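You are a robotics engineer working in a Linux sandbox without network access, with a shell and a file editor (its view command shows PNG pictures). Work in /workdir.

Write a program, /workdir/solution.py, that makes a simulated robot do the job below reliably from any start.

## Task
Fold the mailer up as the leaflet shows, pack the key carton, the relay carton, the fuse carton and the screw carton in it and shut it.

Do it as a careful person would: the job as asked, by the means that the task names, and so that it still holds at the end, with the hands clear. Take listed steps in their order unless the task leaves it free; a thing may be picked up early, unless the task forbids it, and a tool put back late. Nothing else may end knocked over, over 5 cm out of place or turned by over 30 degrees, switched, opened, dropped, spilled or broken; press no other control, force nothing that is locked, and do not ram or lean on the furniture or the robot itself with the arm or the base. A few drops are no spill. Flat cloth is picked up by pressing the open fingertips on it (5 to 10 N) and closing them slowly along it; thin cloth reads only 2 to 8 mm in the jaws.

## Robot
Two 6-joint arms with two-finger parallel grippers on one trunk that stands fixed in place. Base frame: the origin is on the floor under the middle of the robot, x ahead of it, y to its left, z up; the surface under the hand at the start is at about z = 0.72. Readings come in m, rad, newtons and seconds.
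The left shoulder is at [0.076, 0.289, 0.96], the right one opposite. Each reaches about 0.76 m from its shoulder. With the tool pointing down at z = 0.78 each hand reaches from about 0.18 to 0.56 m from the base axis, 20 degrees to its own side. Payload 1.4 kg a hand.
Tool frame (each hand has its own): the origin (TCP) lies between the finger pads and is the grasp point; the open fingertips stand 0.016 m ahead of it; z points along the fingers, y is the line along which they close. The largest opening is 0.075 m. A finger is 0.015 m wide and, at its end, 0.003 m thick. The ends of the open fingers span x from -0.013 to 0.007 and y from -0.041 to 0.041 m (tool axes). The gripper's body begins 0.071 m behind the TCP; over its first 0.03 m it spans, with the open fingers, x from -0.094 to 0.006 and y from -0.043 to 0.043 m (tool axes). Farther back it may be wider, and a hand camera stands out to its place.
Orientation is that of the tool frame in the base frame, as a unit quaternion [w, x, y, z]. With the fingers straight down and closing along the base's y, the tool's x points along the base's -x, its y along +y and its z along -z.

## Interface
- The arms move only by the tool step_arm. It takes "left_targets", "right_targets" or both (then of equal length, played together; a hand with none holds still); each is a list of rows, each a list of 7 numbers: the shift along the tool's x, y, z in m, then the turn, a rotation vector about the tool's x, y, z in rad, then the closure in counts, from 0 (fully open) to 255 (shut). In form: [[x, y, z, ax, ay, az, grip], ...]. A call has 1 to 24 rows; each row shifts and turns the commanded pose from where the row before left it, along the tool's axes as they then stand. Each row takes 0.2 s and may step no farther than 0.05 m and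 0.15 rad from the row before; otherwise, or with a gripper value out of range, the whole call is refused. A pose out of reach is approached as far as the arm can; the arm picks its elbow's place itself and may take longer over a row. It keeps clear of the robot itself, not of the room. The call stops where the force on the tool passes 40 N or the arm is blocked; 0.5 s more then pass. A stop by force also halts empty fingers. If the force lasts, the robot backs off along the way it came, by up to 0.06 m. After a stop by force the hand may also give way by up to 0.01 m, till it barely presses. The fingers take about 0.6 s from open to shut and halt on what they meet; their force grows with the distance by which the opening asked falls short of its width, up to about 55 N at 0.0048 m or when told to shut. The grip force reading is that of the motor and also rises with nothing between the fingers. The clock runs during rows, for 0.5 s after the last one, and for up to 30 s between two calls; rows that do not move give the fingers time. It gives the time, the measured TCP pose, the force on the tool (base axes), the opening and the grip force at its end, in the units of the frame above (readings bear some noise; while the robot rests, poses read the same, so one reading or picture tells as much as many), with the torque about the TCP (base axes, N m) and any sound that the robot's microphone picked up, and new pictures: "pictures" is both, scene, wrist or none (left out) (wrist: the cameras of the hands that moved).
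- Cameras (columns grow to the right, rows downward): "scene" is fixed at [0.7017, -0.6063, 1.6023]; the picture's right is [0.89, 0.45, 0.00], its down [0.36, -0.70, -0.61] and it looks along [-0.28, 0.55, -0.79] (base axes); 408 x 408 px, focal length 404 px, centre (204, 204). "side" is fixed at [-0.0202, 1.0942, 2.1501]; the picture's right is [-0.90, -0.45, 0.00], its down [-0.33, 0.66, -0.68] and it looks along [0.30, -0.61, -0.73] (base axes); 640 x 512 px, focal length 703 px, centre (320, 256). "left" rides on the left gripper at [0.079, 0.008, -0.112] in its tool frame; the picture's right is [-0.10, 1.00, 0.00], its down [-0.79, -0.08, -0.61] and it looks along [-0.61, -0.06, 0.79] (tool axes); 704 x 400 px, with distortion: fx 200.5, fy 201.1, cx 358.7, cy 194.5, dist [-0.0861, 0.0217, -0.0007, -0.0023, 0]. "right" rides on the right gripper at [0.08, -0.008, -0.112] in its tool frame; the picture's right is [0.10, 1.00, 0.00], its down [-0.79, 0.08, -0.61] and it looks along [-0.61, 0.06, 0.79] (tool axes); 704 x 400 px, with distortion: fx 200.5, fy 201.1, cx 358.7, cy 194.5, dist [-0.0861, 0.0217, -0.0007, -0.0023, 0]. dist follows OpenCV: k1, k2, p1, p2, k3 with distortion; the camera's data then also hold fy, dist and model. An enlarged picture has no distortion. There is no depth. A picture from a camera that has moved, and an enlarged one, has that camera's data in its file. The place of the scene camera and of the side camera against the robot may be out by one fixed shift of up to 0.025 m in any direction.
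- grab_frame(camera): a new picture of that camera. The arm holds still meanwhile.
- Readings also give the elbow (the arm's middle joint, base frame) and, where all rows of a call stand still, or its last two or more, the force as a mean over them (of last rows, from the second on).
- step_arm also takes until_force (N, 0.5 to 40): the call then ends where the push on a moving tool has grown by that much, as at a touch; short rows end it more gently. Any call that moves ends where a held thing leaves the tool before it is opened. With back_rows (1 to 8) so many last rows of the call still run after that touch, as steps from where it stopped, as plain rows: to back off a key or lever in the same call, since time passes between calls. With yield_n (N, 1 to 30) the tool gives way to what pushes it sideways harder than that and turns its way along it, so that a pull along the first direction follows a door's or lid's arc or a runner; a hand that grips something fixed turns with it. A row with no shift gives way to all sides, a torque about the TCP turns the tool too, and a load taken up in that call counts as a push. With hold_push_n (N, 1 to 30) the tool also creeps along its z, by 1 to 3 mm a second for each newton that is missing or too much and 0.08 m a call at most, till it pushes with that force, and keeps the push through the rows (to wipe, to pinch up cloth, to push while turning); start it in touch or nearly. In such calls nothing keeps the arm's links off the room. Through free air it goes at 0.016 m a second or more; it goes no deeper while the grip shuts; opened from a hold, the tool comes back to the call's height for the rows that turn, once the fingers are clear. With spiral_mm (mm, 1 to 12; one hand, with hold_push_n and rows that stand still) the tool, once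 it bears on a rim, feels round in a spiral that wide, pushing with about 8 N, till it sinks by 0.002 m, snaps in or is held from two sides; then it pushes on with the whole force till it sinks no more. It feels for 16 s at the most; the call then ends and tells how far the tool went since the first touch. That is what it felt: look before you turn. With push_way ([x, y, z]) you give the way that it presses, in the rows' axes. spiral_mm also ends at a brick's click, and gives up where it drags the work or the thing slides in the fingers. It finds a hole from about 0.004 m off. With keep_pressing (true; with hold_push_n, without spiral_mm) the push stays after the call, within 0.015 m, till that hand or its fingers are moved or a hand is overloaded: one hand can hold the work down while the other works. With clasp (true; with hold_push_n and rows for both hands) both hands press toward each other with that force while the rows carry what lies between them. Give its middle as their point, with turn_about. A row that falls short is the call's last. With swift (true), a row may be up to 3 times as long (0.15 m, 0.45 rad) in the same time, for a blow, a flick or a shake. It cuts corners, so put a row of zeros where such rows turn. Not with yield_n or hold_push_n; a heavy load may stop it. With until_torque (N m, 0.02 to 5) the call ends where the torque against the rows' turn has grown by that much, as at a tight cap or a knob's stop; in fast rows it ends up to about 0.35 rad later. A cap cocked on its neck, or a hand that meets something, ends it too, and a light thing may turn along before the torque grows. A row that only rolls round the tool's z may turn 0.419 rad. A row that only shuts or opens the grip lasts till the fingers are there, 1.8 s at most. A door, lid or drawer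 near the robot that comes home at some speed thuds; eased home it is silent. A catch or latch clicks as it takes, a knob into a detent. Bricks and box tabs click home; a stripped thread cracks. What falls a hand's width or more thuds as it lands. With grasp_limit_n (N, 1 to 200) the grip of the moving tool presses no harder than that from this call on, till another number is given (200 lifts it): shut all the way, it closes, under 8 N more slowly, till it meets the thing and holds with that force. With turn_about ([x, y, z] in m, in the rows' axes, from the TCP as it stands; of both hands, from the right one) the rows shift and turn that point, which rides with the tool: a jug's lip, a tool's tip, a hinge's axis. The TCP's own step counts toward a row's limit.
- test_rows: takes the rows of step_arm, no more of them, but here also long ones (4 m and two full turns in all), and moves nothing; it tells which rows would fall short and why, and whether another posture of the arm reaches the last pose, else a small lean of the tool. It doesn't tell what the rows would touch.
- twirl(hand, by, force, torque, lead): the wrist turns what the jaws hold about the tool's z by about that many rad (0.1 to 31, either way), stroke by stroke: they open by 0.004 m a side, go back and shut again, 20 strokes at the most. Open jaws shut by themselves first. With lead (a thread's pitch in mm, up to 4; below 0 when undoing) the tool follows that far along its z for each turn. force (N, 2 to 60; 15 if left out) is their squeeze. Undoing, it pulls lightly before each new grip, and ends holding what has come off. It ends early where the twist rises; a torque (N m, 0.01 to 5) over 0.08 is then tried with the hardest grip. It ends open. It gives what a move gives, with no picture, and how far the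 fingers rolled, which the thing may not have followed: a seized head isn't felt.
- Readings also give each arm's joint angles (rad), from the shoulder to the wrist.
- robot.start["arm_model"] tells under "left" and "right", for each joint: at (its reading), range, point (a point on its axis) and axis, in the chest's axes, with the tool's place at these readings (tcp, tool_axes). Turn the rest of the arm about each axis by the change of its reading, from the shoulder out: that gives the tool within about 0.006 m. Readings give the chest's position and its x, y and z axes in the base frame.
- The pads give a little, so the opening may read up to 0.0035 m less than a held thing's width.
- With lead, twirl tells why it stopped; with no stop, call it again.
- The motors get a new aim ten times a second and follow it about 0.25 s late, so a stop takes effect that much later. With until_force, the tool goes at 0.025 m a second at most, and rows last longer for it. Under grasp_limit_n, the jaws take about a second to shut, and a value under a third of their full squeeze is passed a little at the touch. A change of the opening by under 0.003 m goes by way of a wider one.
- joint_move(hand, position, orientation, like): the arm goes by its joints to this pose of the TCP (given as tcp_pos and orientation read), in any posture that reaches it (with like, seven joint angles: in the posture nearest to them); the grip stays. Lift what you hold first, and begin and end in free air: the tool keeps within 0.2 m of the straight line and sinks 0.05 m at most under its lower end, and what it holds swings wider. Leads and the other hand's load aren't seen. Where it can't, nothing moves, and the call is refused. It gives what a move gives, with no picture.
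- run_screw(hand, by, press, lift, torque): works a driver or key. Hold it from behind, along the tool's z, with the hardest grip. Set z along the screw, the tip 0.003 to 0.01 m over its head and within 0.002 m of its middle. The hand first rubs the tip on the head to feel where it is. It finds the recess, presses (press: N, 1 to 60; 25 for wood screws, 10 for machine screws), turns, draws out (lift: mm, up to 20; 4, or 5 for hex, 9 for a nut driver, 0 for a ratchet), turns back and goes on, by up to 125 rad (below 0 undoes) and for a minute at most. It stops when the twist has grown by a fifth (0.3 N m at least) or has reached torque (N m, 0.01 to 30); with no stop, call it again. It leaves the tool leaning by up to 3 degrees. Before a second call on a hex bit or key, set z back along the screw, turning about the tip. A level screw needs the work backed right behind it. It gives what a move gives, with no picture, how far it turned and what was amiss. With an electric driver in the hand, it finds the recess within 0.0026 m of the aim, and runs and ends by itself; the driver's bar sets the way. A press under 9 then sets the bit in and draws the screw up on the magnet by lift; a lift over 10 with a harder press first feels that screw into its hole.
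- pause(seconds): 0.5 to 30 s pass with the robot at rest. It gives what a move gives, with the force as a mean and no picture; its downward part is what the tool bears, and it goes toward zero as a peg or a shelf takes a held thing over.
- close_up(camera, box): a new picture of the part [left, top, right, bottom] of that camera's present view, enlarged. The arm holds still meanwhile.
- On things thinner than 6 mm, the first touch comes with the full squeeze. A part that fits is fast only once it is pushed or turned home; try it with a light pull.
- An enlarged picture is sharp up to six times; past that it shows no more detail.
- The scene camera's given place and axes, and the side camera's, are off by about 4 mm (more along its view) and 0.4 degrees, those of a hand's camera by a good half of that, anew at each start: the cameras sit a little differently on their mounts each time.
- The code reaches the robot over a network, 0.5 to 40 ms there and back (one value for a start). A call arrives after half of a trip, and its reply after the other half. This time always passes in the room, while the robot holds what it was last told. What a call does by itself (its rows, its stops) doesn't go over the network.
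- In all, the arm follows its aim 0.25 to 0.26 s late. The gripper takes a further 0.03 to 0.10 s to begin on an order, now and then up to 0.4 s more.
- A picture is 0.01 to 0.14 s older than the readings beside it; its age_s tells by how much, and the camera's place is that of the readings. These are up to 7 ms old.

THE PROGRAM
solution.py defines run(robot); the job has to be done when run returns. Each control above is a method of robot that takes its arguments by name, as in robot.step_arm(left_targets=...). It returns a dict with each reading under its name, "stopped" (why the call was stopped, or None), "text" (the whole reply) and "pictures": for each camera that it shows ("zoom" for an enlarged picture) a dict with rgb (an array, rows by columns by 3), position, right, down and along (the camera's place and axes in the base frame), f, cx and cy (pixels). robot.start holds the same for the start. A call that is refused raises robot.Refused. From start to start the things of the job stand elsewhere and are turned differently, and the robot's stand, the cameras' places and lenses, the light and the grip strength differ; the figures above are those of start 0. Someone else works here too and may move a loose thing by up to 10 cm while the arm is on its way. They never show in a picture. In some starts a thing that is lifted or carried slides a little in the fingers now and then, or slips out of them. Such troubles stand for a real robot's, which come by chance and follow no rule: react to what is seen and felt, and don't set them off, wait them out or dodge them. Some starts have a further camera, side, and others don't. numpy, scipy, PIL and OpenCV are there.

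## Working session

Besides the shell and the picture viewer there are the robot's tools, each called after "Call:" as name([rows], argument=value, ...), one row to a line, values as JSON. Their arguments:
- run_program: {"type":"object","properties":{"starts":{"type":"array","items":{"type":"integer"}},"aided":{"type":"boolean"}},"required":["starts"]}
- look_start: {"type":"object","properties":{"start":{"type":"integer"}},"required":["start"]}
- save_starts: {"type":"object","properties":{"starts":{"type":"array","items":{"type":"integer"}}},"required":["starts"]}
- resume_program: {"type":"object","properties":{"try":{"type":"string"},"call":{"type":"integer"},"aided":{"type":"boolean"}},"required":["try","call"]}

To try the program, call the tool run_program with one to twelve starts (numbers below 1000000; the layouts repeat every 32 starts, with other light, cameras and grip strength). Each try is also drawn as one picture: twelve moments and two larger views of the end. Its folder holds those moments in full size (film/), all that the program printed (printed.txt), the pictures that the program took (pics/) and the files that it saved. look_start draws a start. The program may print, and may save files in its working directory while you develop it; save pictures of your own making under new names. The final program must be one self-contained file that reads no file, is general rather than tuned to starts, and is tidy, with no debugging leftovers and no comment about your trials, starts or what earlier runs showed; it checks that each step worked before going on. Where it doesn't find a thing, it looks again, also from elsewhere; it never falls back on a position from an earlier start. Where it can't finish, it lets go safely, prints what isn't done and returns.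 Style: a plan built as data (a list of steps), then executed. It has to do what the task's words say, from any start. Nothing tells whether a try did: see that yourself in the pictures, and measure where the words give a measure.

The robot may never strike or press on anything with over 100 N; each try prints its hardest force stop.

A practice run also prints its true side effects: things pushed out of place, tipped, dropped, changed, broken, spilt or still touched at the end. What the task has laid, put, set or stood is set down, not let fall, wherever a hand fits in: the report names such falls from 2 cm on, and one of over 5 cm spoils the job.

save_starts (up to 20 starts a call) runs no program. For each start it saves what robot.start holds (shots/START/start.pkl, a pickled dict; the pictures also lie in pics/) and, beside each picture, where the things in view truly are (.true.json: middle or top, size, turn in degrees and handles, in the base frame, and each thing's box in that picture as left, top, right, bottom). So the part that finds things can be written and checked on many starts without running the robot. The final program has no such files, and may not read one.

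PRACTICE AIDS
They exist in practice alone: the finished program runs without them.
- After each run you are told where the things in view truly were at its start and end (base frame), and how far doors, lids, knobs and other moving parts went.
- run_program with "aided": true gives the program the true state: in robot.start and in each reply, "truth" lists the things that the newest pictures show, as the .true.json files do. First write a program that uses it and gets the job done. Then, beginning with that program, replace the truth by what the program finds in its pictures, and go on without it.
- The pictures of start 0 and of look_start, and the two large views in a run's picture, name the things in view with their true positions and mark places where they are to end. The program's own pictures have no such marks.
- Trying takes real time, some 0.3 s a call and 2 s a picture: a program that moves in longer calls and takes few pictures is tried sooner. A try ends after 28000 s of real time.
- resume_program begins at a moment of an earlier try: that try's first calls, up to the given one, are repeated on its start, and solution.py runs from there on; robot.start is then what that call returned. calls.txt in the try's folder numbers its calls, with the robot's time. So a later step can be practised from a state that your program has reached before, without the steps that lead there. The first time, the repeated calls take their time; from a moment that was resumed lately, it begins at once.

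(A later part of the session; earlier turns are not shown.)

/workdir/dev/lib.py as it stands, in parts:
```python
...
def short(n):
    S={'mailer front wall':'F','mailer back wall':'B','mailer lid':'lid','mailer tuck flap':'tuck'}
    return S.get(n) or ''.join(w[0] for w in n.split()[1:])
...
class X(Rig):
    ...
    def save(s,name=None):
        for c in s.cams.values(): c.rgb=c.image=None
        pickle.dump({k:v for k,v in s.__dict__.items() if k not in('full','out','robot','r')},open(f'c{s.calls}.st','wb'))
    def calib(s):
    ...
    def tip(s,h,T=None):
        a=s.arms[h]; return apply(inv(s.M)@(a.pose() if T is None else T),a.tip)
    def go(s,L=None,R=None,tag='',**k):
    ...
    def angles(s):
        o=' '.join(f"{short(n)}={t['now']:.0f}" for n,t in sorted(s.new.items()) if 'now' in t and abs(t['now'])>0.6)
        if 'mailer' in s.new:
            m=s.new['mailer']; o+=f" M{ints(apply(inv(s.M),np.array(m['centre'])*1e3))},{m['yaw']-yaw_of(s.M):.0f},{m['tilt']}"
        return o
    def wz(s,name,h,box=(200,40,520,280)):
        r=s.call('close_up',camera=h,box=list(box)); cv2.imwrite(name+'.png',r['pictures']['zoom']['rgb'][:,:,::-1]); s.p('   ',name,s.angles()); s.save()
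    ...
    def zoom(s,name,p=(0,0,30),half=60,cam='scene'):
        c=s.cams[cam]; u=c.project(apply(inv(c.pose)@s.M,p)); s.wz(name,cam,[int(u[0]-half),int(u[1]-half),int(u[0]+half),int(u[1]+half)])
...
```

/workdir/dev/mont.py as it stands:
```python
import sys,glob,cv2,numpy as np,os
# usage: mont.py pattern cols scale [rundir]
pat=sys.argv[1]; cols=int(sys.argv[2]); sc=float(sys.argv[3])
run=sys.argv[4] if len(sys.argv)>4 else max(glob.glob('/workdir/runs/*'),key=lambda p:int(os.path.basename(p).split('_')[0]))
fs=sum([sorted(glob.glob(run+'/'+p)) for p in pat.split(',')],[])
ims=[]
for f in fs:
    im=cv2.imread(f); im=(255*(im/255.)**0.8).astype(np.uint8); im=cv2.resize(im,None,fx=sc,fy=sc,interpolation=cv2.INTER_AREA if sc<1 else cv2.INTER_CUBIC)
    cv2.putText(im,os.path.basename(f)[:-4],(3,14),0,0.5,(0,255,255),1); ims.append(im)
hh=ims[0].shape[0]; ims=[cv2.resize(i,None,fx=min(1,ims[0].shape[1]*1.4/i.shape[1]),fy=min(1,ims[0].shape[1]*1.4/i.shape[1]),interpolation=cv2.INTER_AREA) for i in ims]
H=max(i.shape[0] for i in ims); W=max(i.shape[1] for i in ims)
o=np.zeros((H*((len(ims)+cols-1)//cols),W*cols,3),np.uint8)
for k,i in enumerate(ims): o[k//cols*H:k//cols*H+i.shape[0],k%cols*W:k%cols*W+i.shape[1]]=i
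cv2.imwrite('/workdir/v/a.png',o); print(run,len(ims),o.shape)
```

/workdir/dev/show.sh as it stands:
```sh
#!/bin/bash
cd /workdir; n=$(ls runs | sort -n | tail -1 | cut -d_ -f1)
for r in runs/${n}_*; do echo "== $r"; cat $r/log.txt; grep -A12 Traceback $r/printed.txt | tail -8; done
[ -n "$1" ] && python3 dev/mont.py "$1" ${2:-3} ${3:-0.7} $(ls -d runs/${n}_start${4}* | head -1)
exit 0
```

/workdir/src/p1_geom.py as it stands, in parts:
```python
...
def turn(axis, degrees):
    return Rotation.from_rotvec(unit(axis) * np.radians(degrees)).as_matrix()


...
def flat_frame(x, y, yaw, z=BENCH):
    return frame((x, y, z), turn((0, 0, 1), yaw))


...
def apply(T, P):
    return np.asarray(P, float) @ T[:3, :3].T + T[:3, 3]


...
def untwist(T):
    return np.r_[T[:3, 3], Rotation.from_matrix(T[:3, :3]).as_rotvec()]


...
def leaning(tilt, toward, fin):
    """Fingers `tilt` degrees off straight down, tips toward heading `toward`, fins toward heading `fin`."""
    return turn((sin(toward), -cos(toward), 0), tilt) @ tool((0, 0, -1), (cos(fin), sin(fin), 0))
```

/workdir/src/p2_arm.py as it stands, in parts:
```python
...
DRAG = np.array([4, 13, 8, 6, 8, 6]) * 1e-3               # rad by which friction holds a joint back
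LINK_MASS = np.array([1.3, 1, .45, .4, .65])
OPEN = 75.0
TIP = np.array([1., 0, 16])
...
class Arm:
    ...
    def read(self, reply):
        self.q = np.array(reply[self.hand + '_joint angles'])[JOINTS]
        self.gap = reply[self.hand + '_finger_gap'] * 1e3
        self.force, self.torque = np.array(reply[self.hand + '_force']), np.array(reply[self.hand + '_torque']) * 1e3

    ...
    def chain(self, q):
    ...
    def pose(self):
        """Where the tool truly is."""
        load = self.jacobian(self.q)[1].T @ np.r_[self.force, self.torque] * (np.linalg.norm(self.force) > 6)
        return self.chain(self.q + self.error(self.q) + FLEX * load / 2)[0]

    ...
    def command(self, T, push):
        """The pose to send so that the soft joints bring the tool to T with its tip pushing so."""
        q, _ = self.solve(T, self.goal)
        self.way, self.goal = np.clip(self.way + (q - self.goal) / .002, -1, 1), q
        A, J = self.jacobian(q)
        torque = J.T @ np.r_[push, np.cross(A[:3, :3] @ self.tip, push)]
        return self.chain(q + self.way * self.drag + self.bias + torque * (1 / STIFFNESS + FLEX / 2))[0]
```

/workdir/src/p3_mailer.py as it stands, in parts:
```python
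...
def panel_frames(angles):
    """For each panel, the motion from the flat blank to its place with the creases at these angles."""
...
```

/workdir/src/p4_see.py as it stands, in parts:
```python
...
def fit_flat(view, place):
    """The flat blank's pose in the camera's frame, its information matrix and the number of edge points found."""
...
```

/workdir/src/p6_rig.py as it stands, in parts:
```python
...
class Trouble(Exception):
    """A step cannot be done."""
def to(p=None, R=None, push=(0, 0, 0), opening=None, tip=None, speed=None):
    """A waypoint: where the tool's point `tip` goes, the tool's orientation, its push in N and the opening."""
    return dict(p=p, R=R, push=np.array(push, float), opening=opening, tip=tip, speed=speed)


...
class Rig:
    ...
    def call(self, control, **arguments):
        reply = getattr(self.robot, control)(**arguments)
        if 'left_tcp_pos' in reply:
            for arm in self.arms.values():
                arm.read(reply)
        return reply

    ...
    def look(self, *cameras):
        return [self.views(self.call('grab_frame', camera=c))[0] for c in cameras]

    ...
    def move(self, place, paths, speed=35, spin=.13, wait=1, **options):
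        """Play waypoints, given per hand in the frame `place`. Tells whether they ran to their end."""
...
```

View /workdir/v/a.png

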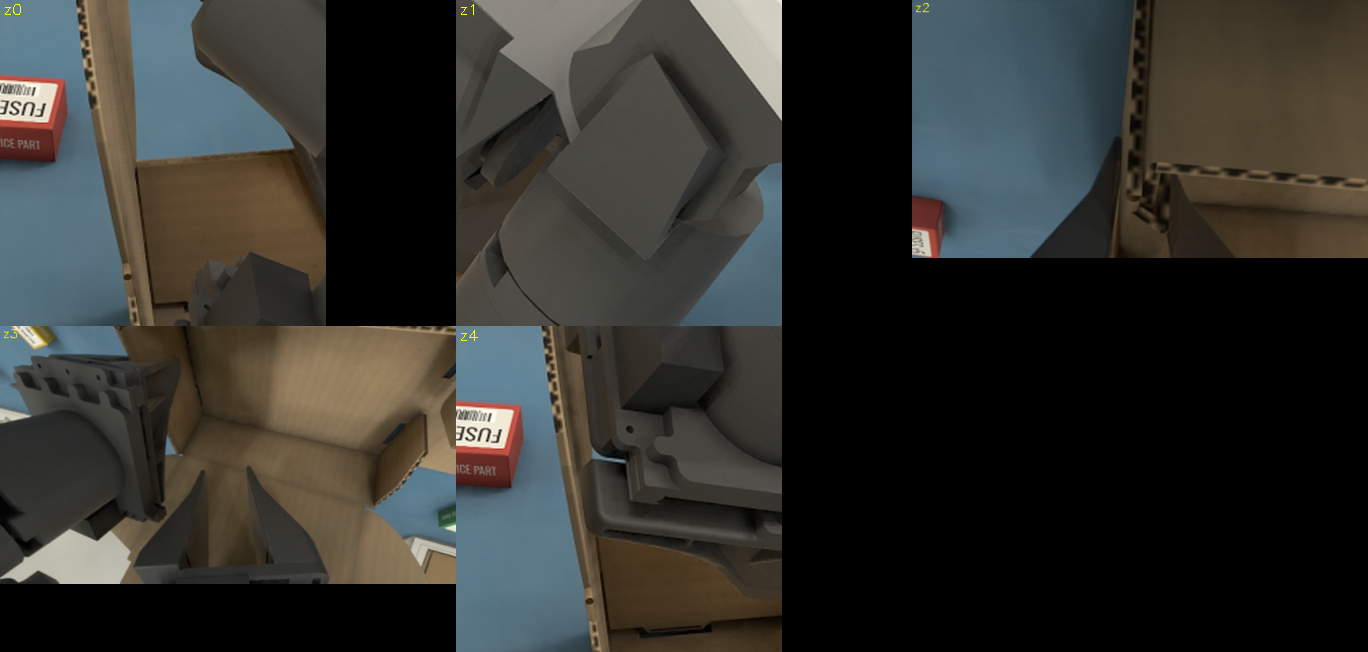

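```bash
cd /workdir; for s in 28 4 10; do echo == $s; sed -n 2,14p runs/047_start$s/log.txt | cut -c1-200; done; sed -n 1,40p runs/043_start28/log.txt | cut -c1-160
```

```text
== 28
#13 f L[-200,-21,139] e[0,-1,-1] F[-1,-2,-1] R[39,-52,110] e[-1,-1,0] F[0,1,0] 
#14 over R[40,-51,33] e[0,-2,-2] F[2,0,2] 
    fix  209 at tip [-4.9 -1.1  0.5] [ 0.   0.7 -0.1]  M[-2,-1,1],1,0
#16 press R[41,-52,2] e[1,-2,0] F[0,-7,24] 
    meas  165 [[41.7, -54.9, 2.6], [41.9, -129.2, 0.8]] model [[41.3, -53.4, 1.7], [41.2, -127.7, -0.1]]  M[3,0,0],1,0
#18 pinch R[40,-48,3] e[0,2,1] F[-2,-4,22] gap68.3 
    meas  168 [[41.8, -55.1, 2.7], [42.1, -123.4, 0.2]] model [[40.3, -52.5, 2.3], [40.3, -120.8, -0.4]]  M[3,0,0],1,0
#20 roll R[41,-52,2] e[1,-2,0] F[0,-7,21] gap68.0 
#21 roll R[42,-34,-11] e[2,15,-13] F[3,-6,17] gap23.2 
#22 open R[41,-55,4] e[1,-5,1] F[0,-1,8] 
#23 up R[40,-49,60] e[0,0,0] F[0,1,-1] 
    zf F=5 M[-2,1,2],1,0
#25  R[201,-20,138] e[1,0,-2] F[1,-1,0] 
== 4
#13 f L[-201,-21,140] e[-1,-1,0] F[0,0,-2] R[40,-51,111] e[0,0,1] F[1,1,1] 
#14 over R[40,-50,35] e[0,0,0] F[1,0,1] 
    fix  229 at tip [-3.6  1.5  2.2] [-0.1  0.6  0.1]  M[19,2,1],-4,0
#16 press R[40,-49,2] e[0,1,0] F[1,-5,24] 
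    meas  178 [[40.9, -51.2, 2.3], [40.4, -125.8, -0.3]] model [[40.2, -50.4, 2.3], [39.3, -125.1, 0.2]]  M[23,0,-1],-4,0
#18 pinch R[40,-48,3] e[0,1,1] F[0,-4,22] gap72.1 
    meas  182 [[40.9, -51.7, 2.2], [40.6, -123.8, -0.4]] model [[39.8, -51.0, 2.4], [39.2, -123.1, 0.2]]  M[23,0,-1],-4,0
#20 roll R[40,-52,2] e[0,-2,0] F[0,-8,22] gap72.0 
#21 roll R[40,-49,2] e[0,1,0] F[2,-9,21] gap67.8 
#22 open R[40,-52,5] e[0,-2,2] F[0,-3,10] 
#23 up R[40,-49,60] e[0,1,0] F[-1,2,-1] 
    zf F=16 M[19,2,2],-4,0
#25  R[201,-21,139] e[1,-1,-1] F[0,-1,0] 
== 10
#13 f L[-201,-22,136] e[-1,-2,-4] F[0,0,-1] R[40,-52,109] e[0,-1,-1] F[1,-1,0] 
#14 over R[38,-51,34] e[-2,-2,-1] F[0,0,0] 
    fix  222 at tip [-3.9 -1.9  1.7] [ 0.1  0.7 -0.1]  M[-4,8,1],0,0
#16 press R[40,-50,1] e[0,0,-1] F[0,-6,22] 
    meas  177 [[40.8, -53.1, 3.0], [41.0, -127.7, 0.5]] model [[40.4, -51.5, 0.8], [40.2, -126.1, -1.5]]  M[1,10,-1],0,0
#18 pinch R[39,-48,1] e[-1,1,-1] F[-1,-5,22] gap69.9 
    meas  176 [[40.8, -53.6, 2.9], [41.2, -123.5, 0.4]] model [[39.0, -52.4, 1.2], [39.1, -122.2, -1.2]]  M[1,9,-1],0,0
#20 roll R[41,-51,1] e[1,-2,-1] F[0,-8,21] gap69.8 
#21 roll R[42,-34,-9] e[2,16,-11] F[1,-4,16] gap29.7 
#22 open R[40,-54,5] e[0,-4,2] F[-1,-1,10] 
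#23 up R[41,-50,57] e[1,0,-3] F[0,0,-1] 
    zf F=11 M[-3,7,2],0,0
#25  R[202,-18,139] e[2,2,-1] F[0,0,-1] 
cal 0.62 [1,-3] -0.7 off[22,0,-19,-31,23,-78] g[-4,-11,-6,-7,-1,4] off[-11,-4,-16,4,15,63] g[-9,-1,5,-3,12,2]
#13 to L[-190,20,130] e[0,0,0] F[-1,-2,-1] R[50,-61,100] e[0,-1,0] F[0,1,0] 
#14 press R[40,-59,1] e[0,-6,-1] F[-1,2,23] 
#15 pinch R[40,-58,2] e[0,-5,0] F[-1,1,26] gap69.9 
#16 roll R[41,-59,2] e[1,-6,0] F[-2,-2,19] gap64.6 
#17 roll R[40,-44,-13] e[0,9,-15] F[3,0,12] gap18.8 
#18 open R[42,-66,4] e[2,-13,1] F[1,-1,8] 
#19 up R[36,-53,51] e[-4,0,1] F[-1,1,-1] 
#20 hold L[-67,23,3] e[-2,-2,1] F[-1,-1,24] R[60,-134,41] e[0,0,1] F[-1,1,0] 
#21 low R[60,-133,4] e[0,-3,0] F[-1,0,1] 
    a0 F=2 M[-4,-1,1],1,0
#23 65 R[49,-59,54] e[-11,27,9] F[1,-1,0] 
#24 176 R[56,-13,2] e[-4,-2,-4] F[-1,-2,6] 
    a1 F=5 M[-4,-1,1],1,0
#26 back R[60,-95,111] e[0,0,1] F[-1,1,-1] 
    a2 F=5 M[-4,-1,1],1,0
#28 off L[-130,0,129] e[0,0,-1] F[0,-1,-1] R[150,99,119] e[0,-1,-1] F[0,0,0] 
#29 press R[84,194,-2] e[2,-3,-4] F[0,1,21] 
#30 pinch R[83,194,-1] e[1,-3,-3] F[0,1,21] gap70.0 
#31 roll R[79,195,0] e[-3,-2,-2] F[0,-2,21] gap58.6 
#32 roll R[79,196,-3] e[-3,-1,-5] F[-2,2,20] gap49.6 
#33 open R[92,195,3] e[10,-2,0] F[1,-1,10] 
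#34 up R[86,195,49] e[4,-2,-1] F[0,0,-1] 
#35 hold L[-92,-41,2] e[-4,-5,0] F[-2,-1,26] R[167,190,51] e[2,0,1] F[-1,-1,1] 
#36 down R[161,190,3] e[1,0,0] F[0,0,0] 
#37 in R[106,190,1] e[9,0,-2] F[3,3,0] 
#38 100 R[110,52,127] e[13,9,-2] F[3,3,-1] 
    b0 F=5 lbe=-3 lfe=1 low=2 lid=8 rlw=20 M[2,-14,4],-5,1
#40 back R[192,166,74] e[2,-2,1] F[-2,-2,0] 
    b1 B=31 F=5 lbe=-2 lfe=1 low=1 rlw=13 M[2,-14,1],-5,0
#42 hold L[-74,-12,3] e[-4,-2,1] F[-1,0,24] 
#43 pre R[150,99,7] e[17,1,-5] F[6,1,-2] 
    cb0 F=5 lbe=-2 lfe=1 low=1 rbe=-3 rlw=13 M[-3,-1,1],1,0
#45 165 R[64,86,27] e[0,-2,0] F[2,-2,1] 
    cb1 B=23 F=5 lbe=-2 lfe=1 low=1 rbe=162 rlw=13 M[-3,-1,1],1,0
#47 back R[142,19,101] e[2,-1,1] F[0,1,-1] 
    cb2 F=5 lbe=-2 lfe=1 low=1 rbe=84 M[-3,-1,1],1,0
#49 pre R[137,-104,35] e[1,-4,0] F[1,1,1] 
    cf0 B=24 F=5 lbe=-2 lfe=1 low=1 M[-3,-1,1],1,0
#52 165 R[70,-69,41] e[3,-13,1] F[-1,1,-1] 
```

```bash
cd /workdir; python3 - <<'E'
s=open('src/p2_arm.py').read()
s=s.replace("""        return self.chain(q + self.way""","""        torque *= min(1, SHOULDER_TORQUE / (abs(torque[1]) + 1))
        return self.chain(q + self.way""")
s=s.replace("LINK_MASS =","SHOULDER_TORQUE = 9600                                    # N mm; with more, the arm counts as blocked\nLINK_MASS =")
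open('src/p2_arm.py','w').write(s)
E
cp dev/ops.py dev/ops_old.py
cat > dev/ops.py <<'E'
from lib import *
I=np.interp
N=leaning(0,0,90)
HN={1:'right',-1:'left'}
def on(panel,p,**ang): return apply(panel_frames({k.replace('_',' '):v for k,v in ang.items()})[panel],p)
def resume(robot,f,n):
    return X(robot,glob.glob(f'/workdir/runs/{f}*/c{n}.st')[0])
def ori(side,front=0,fin=90): return turn((0,1,0),side)@turn((1,0,0),front)@leaning(0,0,fin)
FLIP=np.diag([-1.,1,1]); FY=np.diag([1.,-1,1])
def mir(w):
    w=dict(w)
    if w['p'] is not None: w['p']=FLIP@np.array(w['p'],float)
    if w['R'] is not None: w['R']=FLIP@w['R']@FY
    if w['tip'] is not None: w['tip']=FY@np.array(w['tip'],float)
    w['push']=FLIP@w['push']; return w
def A(x,s,W=None,O=None,tag='',**k):
    f=lambda P: None if P is None else [w if s>0 else mir(w) for w in (P if isinstance(P,list) else [P])]
    if not x.go(*((f(O),f(W)) if s>0 else (f(W),f(O))),tag=tag,**k):
        x.zoom('zz',(0,30,40),80); raise Trouble('stopped')
def holdpath(p,R,f=20,z=90,tip=TIP): return [to((*p,z),R,opening=0,tip=tip),to((*p,15),speed=20),to((*p,2),push=(0,0,-2),speed=4),to((*p,2),push=(0,0,-2)),to((*p,2),push=(0,0,-f))]
def here(x,s): return x.tip(HN[s],x.arms[HN[s]].aim)*(s,1,1)
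def unhold(x,s,z=90):
    p=here(x,-s)*(-1,1,1); return [to(p),to((p[0],p[1],z),speed=25)]
def ang(x,n):
    n={'front':'front wall','back':'back wall','tuck':'tuck flap'}.get(n,n)
    return x.th['mailer '+n]['now']
def pic(x,s,name,box=(200,40,520,280)): x.wz(name,HN[s],box)
def TM(x): m=x.th['mailer']; return flat_frame(*np.array(m['centre'][:2])*1e3,m['yaw'])
def anchor(x): x.D=x.M@inv(TM(x))
def follow(x): x.M=x.D@TM(x)
def fix(x,s,tag=''):
    v=x.look(HN[s])[0]; T,info,n=fit_flat(v,x.M); M=v.pose@T; d=untwist(inv(x.M)@M); tip=x.tip(HN[s])
    x.p('    fix',tag,n,'at tip',np.round(apply(inv(x.M)@M,tip)-tip,1),np.round(np.degrees(d[3:]),1),x.angles())
    if n>80: x.M=M
    x.save()
def meas(x,s,tag=''):
    a=x.arms[HN[s]]; v=x.look(HN[s])[0]; T,info,n=fit_flat(v,x.M); H=inv(T)@inv(a.mount); g=a.gap/2
    x.p('    meas',tag,n,np.round(apply(H,[(1,-g,16),(1,g,16)]),1).tolist(),x.angles())
def pinch(x,s,p,out,R0,tx=1,end=-25,near=36.5,help=6,P=11,tilt=1.6,F=20,gap=75,look=False):
    """p: where the near finger's inner face goes"""
    R=lambda t: turn((-sin(out),cos(out),0),t)@R0
    sy=np.sign(R0[:2,1]@[cos(out),sin(out)]); u=np.array([cos(out),sin(out),0]); D=np.array((0,0,-F))-u*help; M=x.M; p=np.array(p)-1.5*u[:2]
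    A(x,s,to((*p,35),R(tilt),opening=gap,tip=(tx,-(gap/2+1.5)*sy,16)),tag='over',wait=2); fix(x,s)
    A(x,s,[to((*p,9),speed=10),to((*p,2.5),push=(0,0,-1),speed=3),to((*p,2.5),push=(0,0,-5)),to((*p,2),push=(0,0,-12)),to((*p,2),push=D)],tag='press',wait=2)
    if look: meas(x,s)
    A(x,s,to((*p,2),push=D,opening=0),tag='pinch',wait=1,grasp_limit_n=P)
    if look: meas(x,s)
    t=(tx,-(near+(gap-75)/2)*sy,16)
    A(x,s,[to((*p,2),R(-.5),push=D,tip=t)],spin=.006,tag='roll')
    A(x,s,to((*p,2),R(end),push=D,tip=t),spin=.04,tag='roll')
    A(x,s,to((*p,3),push=(0,0,-10),opening=75),tag='open',wait=3,grasp_limit_n=200)
    A(x,s,[to(np.array((*p,20))+u*3,speed=12),to((*p,60),R(0))],tag='up'); x.M=M
E
cat > solution.py <<'E'
import sys; sys.path.insert(0,'/workdir/dev')
from ops import *
def run(robot):
    x=X(robot); x.calib(); anchor(x)
    def t(name,s,*a,**k):
        try:
            A(x,s,to((*a[0],110),a[2]),to((-200,-20,140),N),tag=name); pinch(x,s,*a,**k); x.pic('z'+name,HN[s]); follow(x)
            A(x,s,to((200,-20,140),N))
        except Trouble: x.go(to((-200,-20,140),N),to((200,-20,140),N),grasp_limit_n=200)
    t('b',1,(109,53),90,leaning(0,0,180),end=-52,near=35,P=17,help=7,gap=71,look=True); x.zoom('zb2',(0,100,20),80)
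    t('f',1,(40,-50),-90,leaning(0,0,180),end=-35,near=35,P=17,help=7)
E
```

```text
(no output)
```

Call:
run_program(starts=[28,4,10], aided=true)

```text
start 28: the program ran to its end; ended at 67 s after 35 calls; force stops 0; side effects: none; picture: runs/048_start28/film.png
truly, at the start (base frame, m): mailer middle [0.373, -0.12, 0.721], turned -91.0 degrees; key carton middle [0.305, 0.154, 0.728], turned -101.0 degrees; mailer inside top [0.377, -0.12, 0.723], turned -91.0 degrees; relay carton middle [0.5, 0.094, 0.73], turned -6.0 degrees; fuse carton middle [0.466, -0.332, 0.728], turned -17.0 degrees; screw carton middle [0.334, -0.416, 0.728], turned -169.0 degrees; mailer left front ear middle [0.283, 0.009, 0.721], turned to -0.0 degrees (shut 90.0, open 0.0); mailer left outer wall middle [0.375, 0.015, 0.721], turned to 0.0 degrees (shut 90.0, open 0.0); mailer left wall top middle [0.376, 0.05, 0.721], turned to 0.0 degrees (shut 90.0, open 0.0); mailer right front ear middle [0.28, -0.246, 0.721], turned to -0.0 degrees (shut 90.0, open 0.0); mailer front wall middle [0.28, -0.119, 0.721], turned to 0.0 degrees (shut 90.0, open 0.0); mailer right outer wall middle [0.371, -0.255, 0.721], turned to 0.0 degrees (shut 90.0, open 0.0); mailer left inner wall middle [0.376, 0.084, 0.721], turned to 0.0 degrees (shut 90.0, open 0.0); mailer right wall top middle [0.371, -0.29, 0.721], turned to 0.0 degrees (shut 90.0, open 0.0); mailer right inner wall middle [0.37, -0.324, 0.721], turned to 0.0 degrees (shut 90.0, open 0.0); mailer right back ear middle [0.463, -0.249, 0.721], turned to 0.0 degrees (shut 90.0, open 0.0)
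truly, at the end (base frame, m): mailer middle [0.373, -0.12, 0.721], turned -91.0 degrees; key carton middle [0.305, 0.154, 0.728], turned -101.0 degrees; mailer inside top [0.377, -0.12, 0.723], turned -91.0 degrees; relay carton middle [0.5, 0.094, 0.73], turned -6.0 degrees; fuse carton middle [0.466, -0.332, 0.728], turned -17.0 degrees; screw carton middle [0.334, -0.416, 0.728], turned -169.0 degrees; mailer right wall top middle [0.37, -0.29, 0.722], turned to 0.0 degrees (shut 90.0, open 0.0); mailer right outer wall middle [0.371, -0.255, 0.722], turned to 0.0 degrees (shut 90.0, open 0.0); mailer right inner wall middle [0.37, -0.324, 0.722], turned to -0.0 degrees (shut 90.0, open 0.0); mailer left inner wall middle [0.375, 0.084, 0.722], turned to -0.0 degrees (shut 90.0, open 0.0); mailer left wall top middle [0.375, 0.05, 0.722], turned to -0.0 degrees (shut 90.0, open 0.0); mailer left outer wall middle [0.374, 0.015, 0.722], turned to 0.0 degrees (shut 90.0, open 0.0); mailer right front ear middle [0.279, -0.246, 0.722], turned to 0.2 degrees (shut 90.0, open 0.0); mailer left front ear middle [0.283, 0.009, 0.722], turned to 0.1 degrees (shut 90.0, open 0.0); mailer right back ear middle [0.463, -0.249, 0.722], turned to 0.2 degrees (shut 90.0, open 0.0); mailer left back ear middle [0.466, 0.006, 0.722], turned to 0.0 degrees (shut 90.0, open 0.0)
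truly, parts that move: mailer left front ear turns from 90 (shut) to 0 (open) degrees: -0 at the start, -0 to 0.1 on the way, 0.1 at the end; mailer left outer wall turns from 90 (shut) to 0 (open) degrees: 0 at the start, 0 to 0 on the way, 0 at the end; mailer left wall top turns from 90 (shut) to 0 (open) degrees: 0 at the start, 0 to 0 on the way, -0 at the end; mailer right front ear turns from 90 (shut) to 0 (open) degrees: -0 at the start, -0 to 0.2 on the way, 0.2 at the end; mailer front wall turns from 90 (shut) to 0 (open) degrees: 0 at the start, 0 to 0.6 on the way, 0.1 at the end; mailer right outer wall turns from 90 (shut) to 0 (open) degrees: 0 at the start, 0 to 0.1 on the way, 0 at the end; mailer left inner wall turns from 90 (shut) to 0 (open) degrees: 0 at the start, 0 to 0 on the way, -0 at the end; mailer right wall top turns from 90 (shut) to 0 (open) degrees: 0 at the start, 0 to 0 on the way, 0 at the end

start 4: the program ran to its end; ended at 67 s after 35 calls; force stops 0; side effects: none; picture: runs/048_start4/film.png
truly, at the start (base frame, m): mailer middle [0.416, -0.079, 0.721], turned -95.0 degrees; key carton middle [0.417, 0.318, 0.728], turned -143.0 degrees; mailer inside top [0.42, -0.079, 0.723], turned -95.0 degrees; relay carton middle [0.53, 0.238, 0.73], turned -26.0 degrees; fuse carton middle [0.547, -0.324, 0.728], turned 35.0 degrees; screw carton middle [0.354, -0.48, 0.728], turned -142.0 degrees; mailer left front ear middle [0.335, 0.056, 0.721], turned to -0.0 degrees (shut 90.0, open 0.0); mailer front wall middle [0.323, -0.071, 0.721], turned to 0.0 degrees (shut 90.0, open 0.0); mailer left outer wall middle [0.427, 0.056, 0.721], turned to 0.0 degrees (shut 90.0, open 0.0); mailer left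 wall top middle [0.43, 0.091, 0.721], turned to 0.0 degrees (shut 90.0, open 0.0); mailer right front ear middle [0.314, -0.198, 0.721], turned to -0.0 degrees (shut 90.0, open 0.0); mailer left inner wall middle [0.433, 0.125, 0.721], turned to 0.0 degrees (shut 90.0, open 0.0); mailer right outer wall middle [0.405, -0.213, 0.721], turned to 0.0 degrees (shut 90.0, open 0.0); mailer right wall top middle [0.402, -0.248, 0.721], turned to 0.0 degrees (shut 90.0, open 0.0); mailer right inner wall middle [0.399, -0.282, 0.721], turned to 0.0 degrees (shut 90.0, open 0.0); mailer left back ear middle [0.518, 0.041, 0.721], turned to 0.0 degrees (shut 90.0, open 0.0)
truly, at the end (base frame, m): mailer middle [0.416, -0.079, 0.722], turned -95.0 degrees; key carton middle [0.417, 0.318, 0.728], turned -143.0 degrees; mailer inside top [0.42, -0.079, 0.723], turned -95.0 degrees; relay carton middle [0.53, 0.238, 0.73], turned -26.0 degrees; fuse carton middle [0.547, -0.324, 0.728], turned 35.0 degrees; screw carton middle [0.354, -0.48, 0.728], turned -142.0 degrees; mailer left inner wall middle [0.432, 0.125, 0.722], turned to -0.0 degrees (shut 90.0, open 0.0); mailer left wall top middle [0.429, 0.091, 0.722], turned to -0.0 degrees (shut 90.0, open 0.0); mailer right wall top middle [0.402, -0.248, 0.722], turned to 0.0 degrees (shut 90.0, open 0.0); mailer right outer wall middle [0.405, -0.213, 0.722], turned to 0.0 degrees (shut 90.0, open 0.0); mailer right inner wall middle [0.399, -0.282, 0.722], turned to 0.0 degrees (shut 90.0, open 0.0); mailer left outer wall middle [0.426, 0.056, 0.722], turned to 0.1 degrees (shut 90.0, open 0.0); mailer right front ear middle [0.314, -0.198, 0.722], turned to 0.1 degrees (shut 90.0, open 0.0); mailer left front ear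 middle [0.334, 0.056, 0.722], turned to 0.0 degrees (shut 90.0, open 0.0); mailer right back ear middle [0.497, -0.213, 0.722], turned to 0.1 degrees (shut 90.0, open 0.0); mailer left back ear middle [0.517, 0.041, 0.722], turned to 0.0 degrees (shut 90.0, open 0.0)
truly, parts that move: mailer left front ear turns from 90 (shut) to 0 (open) degrees: -0 at the start, -0 to -0 on the way, 0 at the end; mailer front wall turns from 90 (shut) to 0 (open) degrees: 0 at the start, 0 to 1.7 on the way, 0.3 at the end; mailer left outer wall turns from 90 (shut) to 0 (open) degrees: 0 at the start, 0 to 0.1 on the way, 0.1 at the end; mailer left wall top turns from 90 (shut) to 0 (open) degrees: 0 at the start, 0 to 0 on the way, -0 at the end; mailer right front ear turns from 90 (shut) to 0 (open) degrees: -0 at the start, -0 to 0.1 on the way, 0.1 at the end; mailer left inner wall turns from 90 (shut) to 0 (open) degrees: 0 at the start, 0 to 0 on the way, -0 at the end; mailer right outer wall turns from 90 (shut) to 0 (open) degrees: 0 at the start, 0 to 0.1 on the way, 0 at the end; mailer right wall top turns from 90 (shut) to 0 (open) degrees: 0 at the start, 0 to 0 on the way, 0 at the end

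start 10: the program ran to its end; ended at 68 s after 35 calls; force stops 0; side effects: none; picture: runs/048_start10/film.png
truly, at the start (base frame, m): mailer middle [0.415, -0.019, 0.721], turned -94.0 degrees; key carton middle [0.373, 0.353, 0.728], turned -39.0 degrees; mailer inside top [0.419, -0.019, 0.723], turned -94.0 degrees; relay carton middle [0.602, 0.263, 0.73], turned -55.0 degrees; fuse carton middle [0.545, -0.371, 0.728], turned -46.0 degrees; screw carton middle [0.38, -0.424, 0.728], turned -112.0 degrees; mailer right wall top middle [0.404, -0.189, 0.721], turned to 0.0 degrees (shut 90.0, open 0.0); mailer right front ear middle [0.315, -0.14, 0.721], turned to -0.0 degrees (shut 90.0, open 0.0); mailer right inner wall middle [0.402, -0.223, 0.721], turned to 0.0 degrees (shut 90.0, open 0.0); mailer right outer wall middle [0.406, -0.154, 0.721], turned to 0.0 degrees (shut 90.0, open 0.0); mailer left front ear middle [0.331, 0.114, 0.721], turned to -0.0 degrees (shut 90.0, open 0.0); mailer right back ear middle [0.498, -0.152, 0.721], turned to 0.0 degrees (shut 90.0, open 0.0); mailer front wall middle [0.322, -0.013, 0.721], turned to 0.0 degrees (shut 90.0, open 0.0); mailer left outer wall middle [0.423, 0.116, 0.721], turned to 0.0 degrees (shut 90.0, open 0.0); mailer left wall top middle [0.425, 0.151, 0.721], turned to 0.0 degrees (shut 90.0, open 0.0); mailer back wall middle [0.508, -0.025, 0.721], turned to -0.0 degrees (shut 90.0, open 0.0)
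truly, at the end (base frame, m): mailer middle [0.414, -0.019, 0.722], turned -93.0 degrees; key carton middle [0.373, 0.353, 0.728], turned -39.0 degrees; mailer inside top [0.418, -0.02, 0.723], turned -93.0 degrees; relay carton middle [0.602, 0.263, 0.73], turned -55.0 degrees; fuse carton middle [0.545, -0.371, 0.728], turned -46.0 degrees; screw carton middle [0.38, -0.424, 0.728], turned -112.0 degrees; mailer right wall top middle [0.404, -0.189, 0.722], turned to 0.0 degrees (shut 90.0, open 0.0); mailer right outer wall middle [0.406, -0.154, 0.722], turned to 0.0 degrees (shut 90.0, open 0.0); mailer right inner wall middle [0.402, -0.223, 0.722], turned to -0.0 degrees (shut 90.0, open 0.0); mailer left inner wall middle [0.426, 0.185, 0.722], turned to -0.0 degrees (shut 90.0, open 0.0); mailer left wall top middle [0.424, 0.15, 0.722], turned to -0.0 degrees (shut 90.0, open 0.0); mailer right front ear middle [0.315, -0.141, 0.722], turned to 0.3 degrees (shut 90.0, open 0.0); mailer left outer wall middle [0.422, 0.115, 0.722], turned to 0.1 degrees (shut 90.0, open 0.0); mailer right back ear middle [0.498, -0.152, 0.722], turned to 0.6 degrees (shut 90.0, open 0.0); mailer left front ear middle [0.33, 0.113, 0.722], turned to 0.0 degrees (shut 90.0, open 0.0); mailer left back ear middle [0.513, 0.102, 0.722], turned to -0.0 degrees (shut 90.0, open 0.0)
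truly, parts that move: mailer right wall top turns from 90 (shut) to 0 (open) degrees: 0 at the start, 0 to 0 on the way, 0 at the end; mailer right front ear turns from 90 (shut) to 0 (open) degrees: -0 at the start, -0 to 0.3 on the way, 0.3 at the end; mailer right inner wall turns from 90 (shut) to 0 (open) degrees: 0 at the start, 0 to 0 on the way, -0 at the end; mailer right outer wall turns from 90 (shut) to 0 (open) degrees: 0 at the start, 0 to 0.1 on the way, 0 at the end; mailer left front ear turns from 90 (shut) to 0 (open) degrees: -0 at the start, -0 to -0 on the way, 0 at the end; mailer right back ear turns from 90 (shut) to 0 (open) degrees: 0 at the start, 0 to 0.7 on the way, 0.6 at the end; mailer front wall turns from 90 (shut) to 0 (open) degrees: 0 at the start, 0 to 2.9 on the way, 0.9 at the end; mailer left outer wall turns from 90 (shut) to 0 (open) degrees: 0 at the start, 0 to 0.1 on the way, 0.1 at the end
```

```bash
cd /workdir; dev/show.sh | cut -c1-150 | grep -v -E "open|up R|over|^#.. +R"
```

```text
== runs/048_start10
cal 0.67 [-8,-3] -0.2 off[13,11,-32,28,18,-18] g[-12,-9,1,-2,5,2] off[-11,2,-18,38,-5,-53] g[-12,-8,2,-3,4,3]
#13 b L[-200,-21,140] e[0,-1,0] F[0,0,0] R[109,53,109] e[0,0,-1] F[0,0,0] 
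    fix  273 at tip [0.2 1.5 0.1] [ 0.2  0.4 -0.1]  M[-4,8,1],0,0
#16 press R[104,47,0] e[-5,-4,-2] F[-1,5,21] 
    meas  290 [[108.3, 122.8, 0.4], [108.4, 52.4, 2.8]]  M[-4,6,1],0,0
#18 pinch R[103,48,0] e[-6,-3,-2] F[-3,8,22] gap69.0 
    meas  296 [[108.5, 121.5, 0.3], [108.4, 52.5, 2.7]]  M[-4,5,1],1,0
#20 roll R[103,52,1] e[-6,1,-1] F[-1,10,19] gap68.6 
#21 roll R[106,30,-17] e[0,0,0] F[0,0,1] STOP row 24 (right hand): the arm was blocked (hand on something outside); the comma
    zz rbe=1 M[-4,5,1],1,0
#23  L[-200,-22,139] e[0,-2,-1] F[-1,-2,1] R[201,-22,132] e[1,-2,-8] F[0,0,-1] 
    zb2 rbe=1 M[-4,5,1],1,0
#25 f L[-201,-22,139] e[-1,-2,-1] F[0,-1,0] R[45,-53,102] e[5,-3,-8] F[1,-2,0] 
    fix  194 at tip [-2.3 -3.5  1.2] [-0.1  0.2 -0.1]  M[-4,5,1],1,0
#28 press R[45,-57,1] e[5,-8,-1] F[1,-6,25] 
#29 pinch R[44,-51,1] e[4,-3,-1] F[0,-6,24] gap62.6 
#30 roll R[45,-54,1] e[5,-6,-1] F[-1,-6,25] gap62.3 
#31 roll R[45,-27,-18] e[5,22,-20] F[1,-3,18] 
    zf F=1 M[-4,5,1],1,0
== runs/048_start28
cal 0.55 [1,-3] -0.7 off[22,1,-21,-32,22,-80] g[-5,-15,-2,-7,1,3] off[-10,-4,-15,5,16,64] g[-9,-1,3,-2,12,2]
#13 b L[-200,-21,137] e[0,-1,-3] F[-1,-1,-1] R[108,52,109] e[-1,-1,-1] F[0,1,0] 
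    fix  248 at tip [-0.   0.6 -1.4] [ 0.1  0.2 -0.1]  M[-3,-1,1],1,0
#16 press R[104,49,1] e[-5,-3,-1] F[-1,6,21] 
    meas  281 [[108.3, 122.1, 0.2], [108.3, 50.9, 2.8]]  M[-3,-2,3],1,0
#18 pinch R[104,48,1] e[-5,-3,-1] F[-1,6,21] gap70.3 
    meas  277 [[108.5, 121.4, 0.2], [108.3, 51.1, 2.8]]  M[-3,-2,3],1,0
#20 roll R[104,52,2] e[-5,1,0] F[0,9,18] gap70.3 
#21 roll R[112,24,-18] e[0,0,0] F[0,0,0] STOP row 24 (right hand): the arm was blocked; the commanded pose is now the measure
    zz  M[-3,-2,2],1,0
#23  L[-200,-21,140] e[0,-1,0] F[-1,-1,0] R[200,-21,133] e[0,-1,-7] F[0,-1,-1] 
    zb2  M[-3,-2,3],1,0
#25 f L[-200,-21,140] e[0,-1,0] F[0,-1,0] R[40,-52,104] e[0,-2,-6] F[1,-2,-1] 
    fix  202 at tip [-5.  -2.   2.2] [-0.   0.5  0.2]  M[-3,-2,3],1,0
#28 press R[42,-57,1] e[2,-8,-1] F[0,-7,25] 
#29 pinch R[42,-51,1] e[2,-3,-1] F[-1,-6,24] gap63.3 
#30 roll R[43,-47,1] e[3,1,-1] F[1,-4,19] gap47.1 
#31 roll R[43,-28,-18] e[3,21,-20] F[2,-5,17] 
    zf  M[-3,-2,2],1,0
== runs/048_start4
cal 0.72 [-2,17] 3.5 off[-47,20,-33,100,24,6] g[-11,-10,1,-1,-5,1] off[43,-28,5,-66,-12,-7] g[-4,7,3,3,1,1]
#13 b L[-201,-21,141] e[-1,-1,1] F[0,0,-2] R[109,53,110] e[0,0,0] F[1,1,1] 
    fix  274 at tip [0.2 3.6 1.1] [-0.3  0.3  0.1]  M[17,2,1],-3,0
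#16 press R[106,48,3] e[-3,-4,1] F[-1,4,21] 
    meas  298 [[108.6, 123.8, 0.8], [108.3, 53.3, 2.3]]  M[17,-1,0],-4,0
#18 pinch R[106,47,3] e[-3,-4,1] F[-1,5,24] gap68.0 
    meas  307 [[108.8, 121.3, 0.1], [108.3, 53.4, 2.3]]  M[17,-1,0],-4,0
#20 roll R[106,50,4] e[-3,-1,2] F[0,6,20] gap67.6 
#21 roll R[109,30,-17] e[0,0,0] F[-1,0,0] STOP row 24 (right hand): the arm was blocked (hand on something outside); the comma
    zz  M[17,-2,0],-4,0
#23  L[-200,-21,141] e[0,-1,1] F[-1,-1,-1] R[200,-21,136] e[0,-1,-4] F[-1,-3,0] 
    zb2  M[17,-2,0],-4,0
#25 f L[-200,-20,141] e[0,0,1] F[-1,-2,-1] R[40,-54,107] e[0,-4,-3] F[1,-2,1] 
    fix  224 at tip [-3.7 -1.8  0.9] [0.3 0.4 0.2]  M[17,-2,0],-4,0
#28 press R[43,-56,2] e[3,-8,0] F[1,-8,24] 
#29 pinch R[43,-52,2] e[3,-4,0] F[2,-7,23] gap65.1 
#30 roll R[43,-56,1] e[3,-7,-1] F[2,-9,22] gap65.0 
#31 roll R[40,-25,-16] e[0,23,-18] F[2,-5,18] 
    zz  M[21,0,-1],-4,0
#35  L[-200,-21,136] e[0,-1,-4] F[1,2,0] R[198,-18,144] e[-2,2,4] F[1,1,0] 
```

```bash
cd /workdir; python3 - <<'E'
s=open('dev/ops.py').read()
s=s.replace("gap=75,look=False)","gap=75,look=False,spin=.04,slow=True)")
s=s.replace("""    A(x,s,[to((*p,2),R(-.5),push=D,tip=t)],spin=.006,tag='roll')
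    A(x,s,to((*p,2),R(end),push=D,tip=t),spin=.04,tag='roll')""","""    if slow: A(x,s,[to((*p,2),R(-.5),push=D,tip=t)],spin=.006,tag='roll')
    A(x,s,to((*p,2),R(end),push=D,tip=t),spin=spin,tag='roll',wait=0)""")
open('dev/ops.py','w').write(s)
s=open('src/p6_rig.py').read()
s+='''
    def recover(self):
        """After a stop, draw both hands back and give the arms a known command again."""
        self.move(np.eye(4), {h: to(apply(a.aim, a.tip - (0, 0, 30)) + (0, 0, 30)) for h, a in self.arms.items()}, speed=15)
        for hand, arm in self.arms.items():
            arm.sent = arm.command(arm.aim, arm.push)
            x, y, z, w = Rotation.from_matrix(arm.sent[:3, :3]).as_quat()
            self.call('joint_move', hand=hand, position=list(map(float, arm.sent[:3, 3] / 1e3)), orientation=list(map(float, (w, x, y, z))))
'''
open('src/p6_rig.py','w').write(s)
E
cat > solution.py <<'E'
import sys; sys.path.insert(0,'/workdir/dev')
from ops import *
def run(robot):
    x=X(robot); x.calib(); anchor(x)
    def t(name,s,*a,**k):
        try:
            A(x,s,to((*a[0],110),a[2]),to((-200,-20,140),N),tag=name); pinch(x,s,*a,**k); x.pic('z'+name,HN[s]); follow(x)
        except Trouble: x.recover(); x.go(to((-200,-20,140),N,opening=75),to((200,-20,140),N,opening=75),grasp_limit_n=200)
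    if x.start!=10:
        P={28:10,4:17}[x.start]
        t('f',1,(40,-50),-90,leaning(0,0,180),end=-35,near=35,P=P,spin=.12,slow=False,look=True)
        t('b',1,(109,53),90,leaning(0,0,180),end=-35,near=35,P=P,gap=71,spin=.12,slow=False); x.zoom('zb2',(0,100,20),80)
        t('ri',1,(168,0),0,N,end=-33,gap=69,spin=.12,slow=False)
    else:
        t('f',1,(92,-86),0,N,end=-35,P=8,F=14,help=4,gap=72,spin=.12,slow=False,look=True)
        t('b',1,(92,86),0,N,end=-35,P=8,F=14,help=4,gap=72,spin=.12,slow=False,look=True)
        t('ri',1,(168,0),0,N,end=-33,gap=69,spin=.12,slow=False,P=8,F=14,help=4)
E
```

```text
(no output)
```

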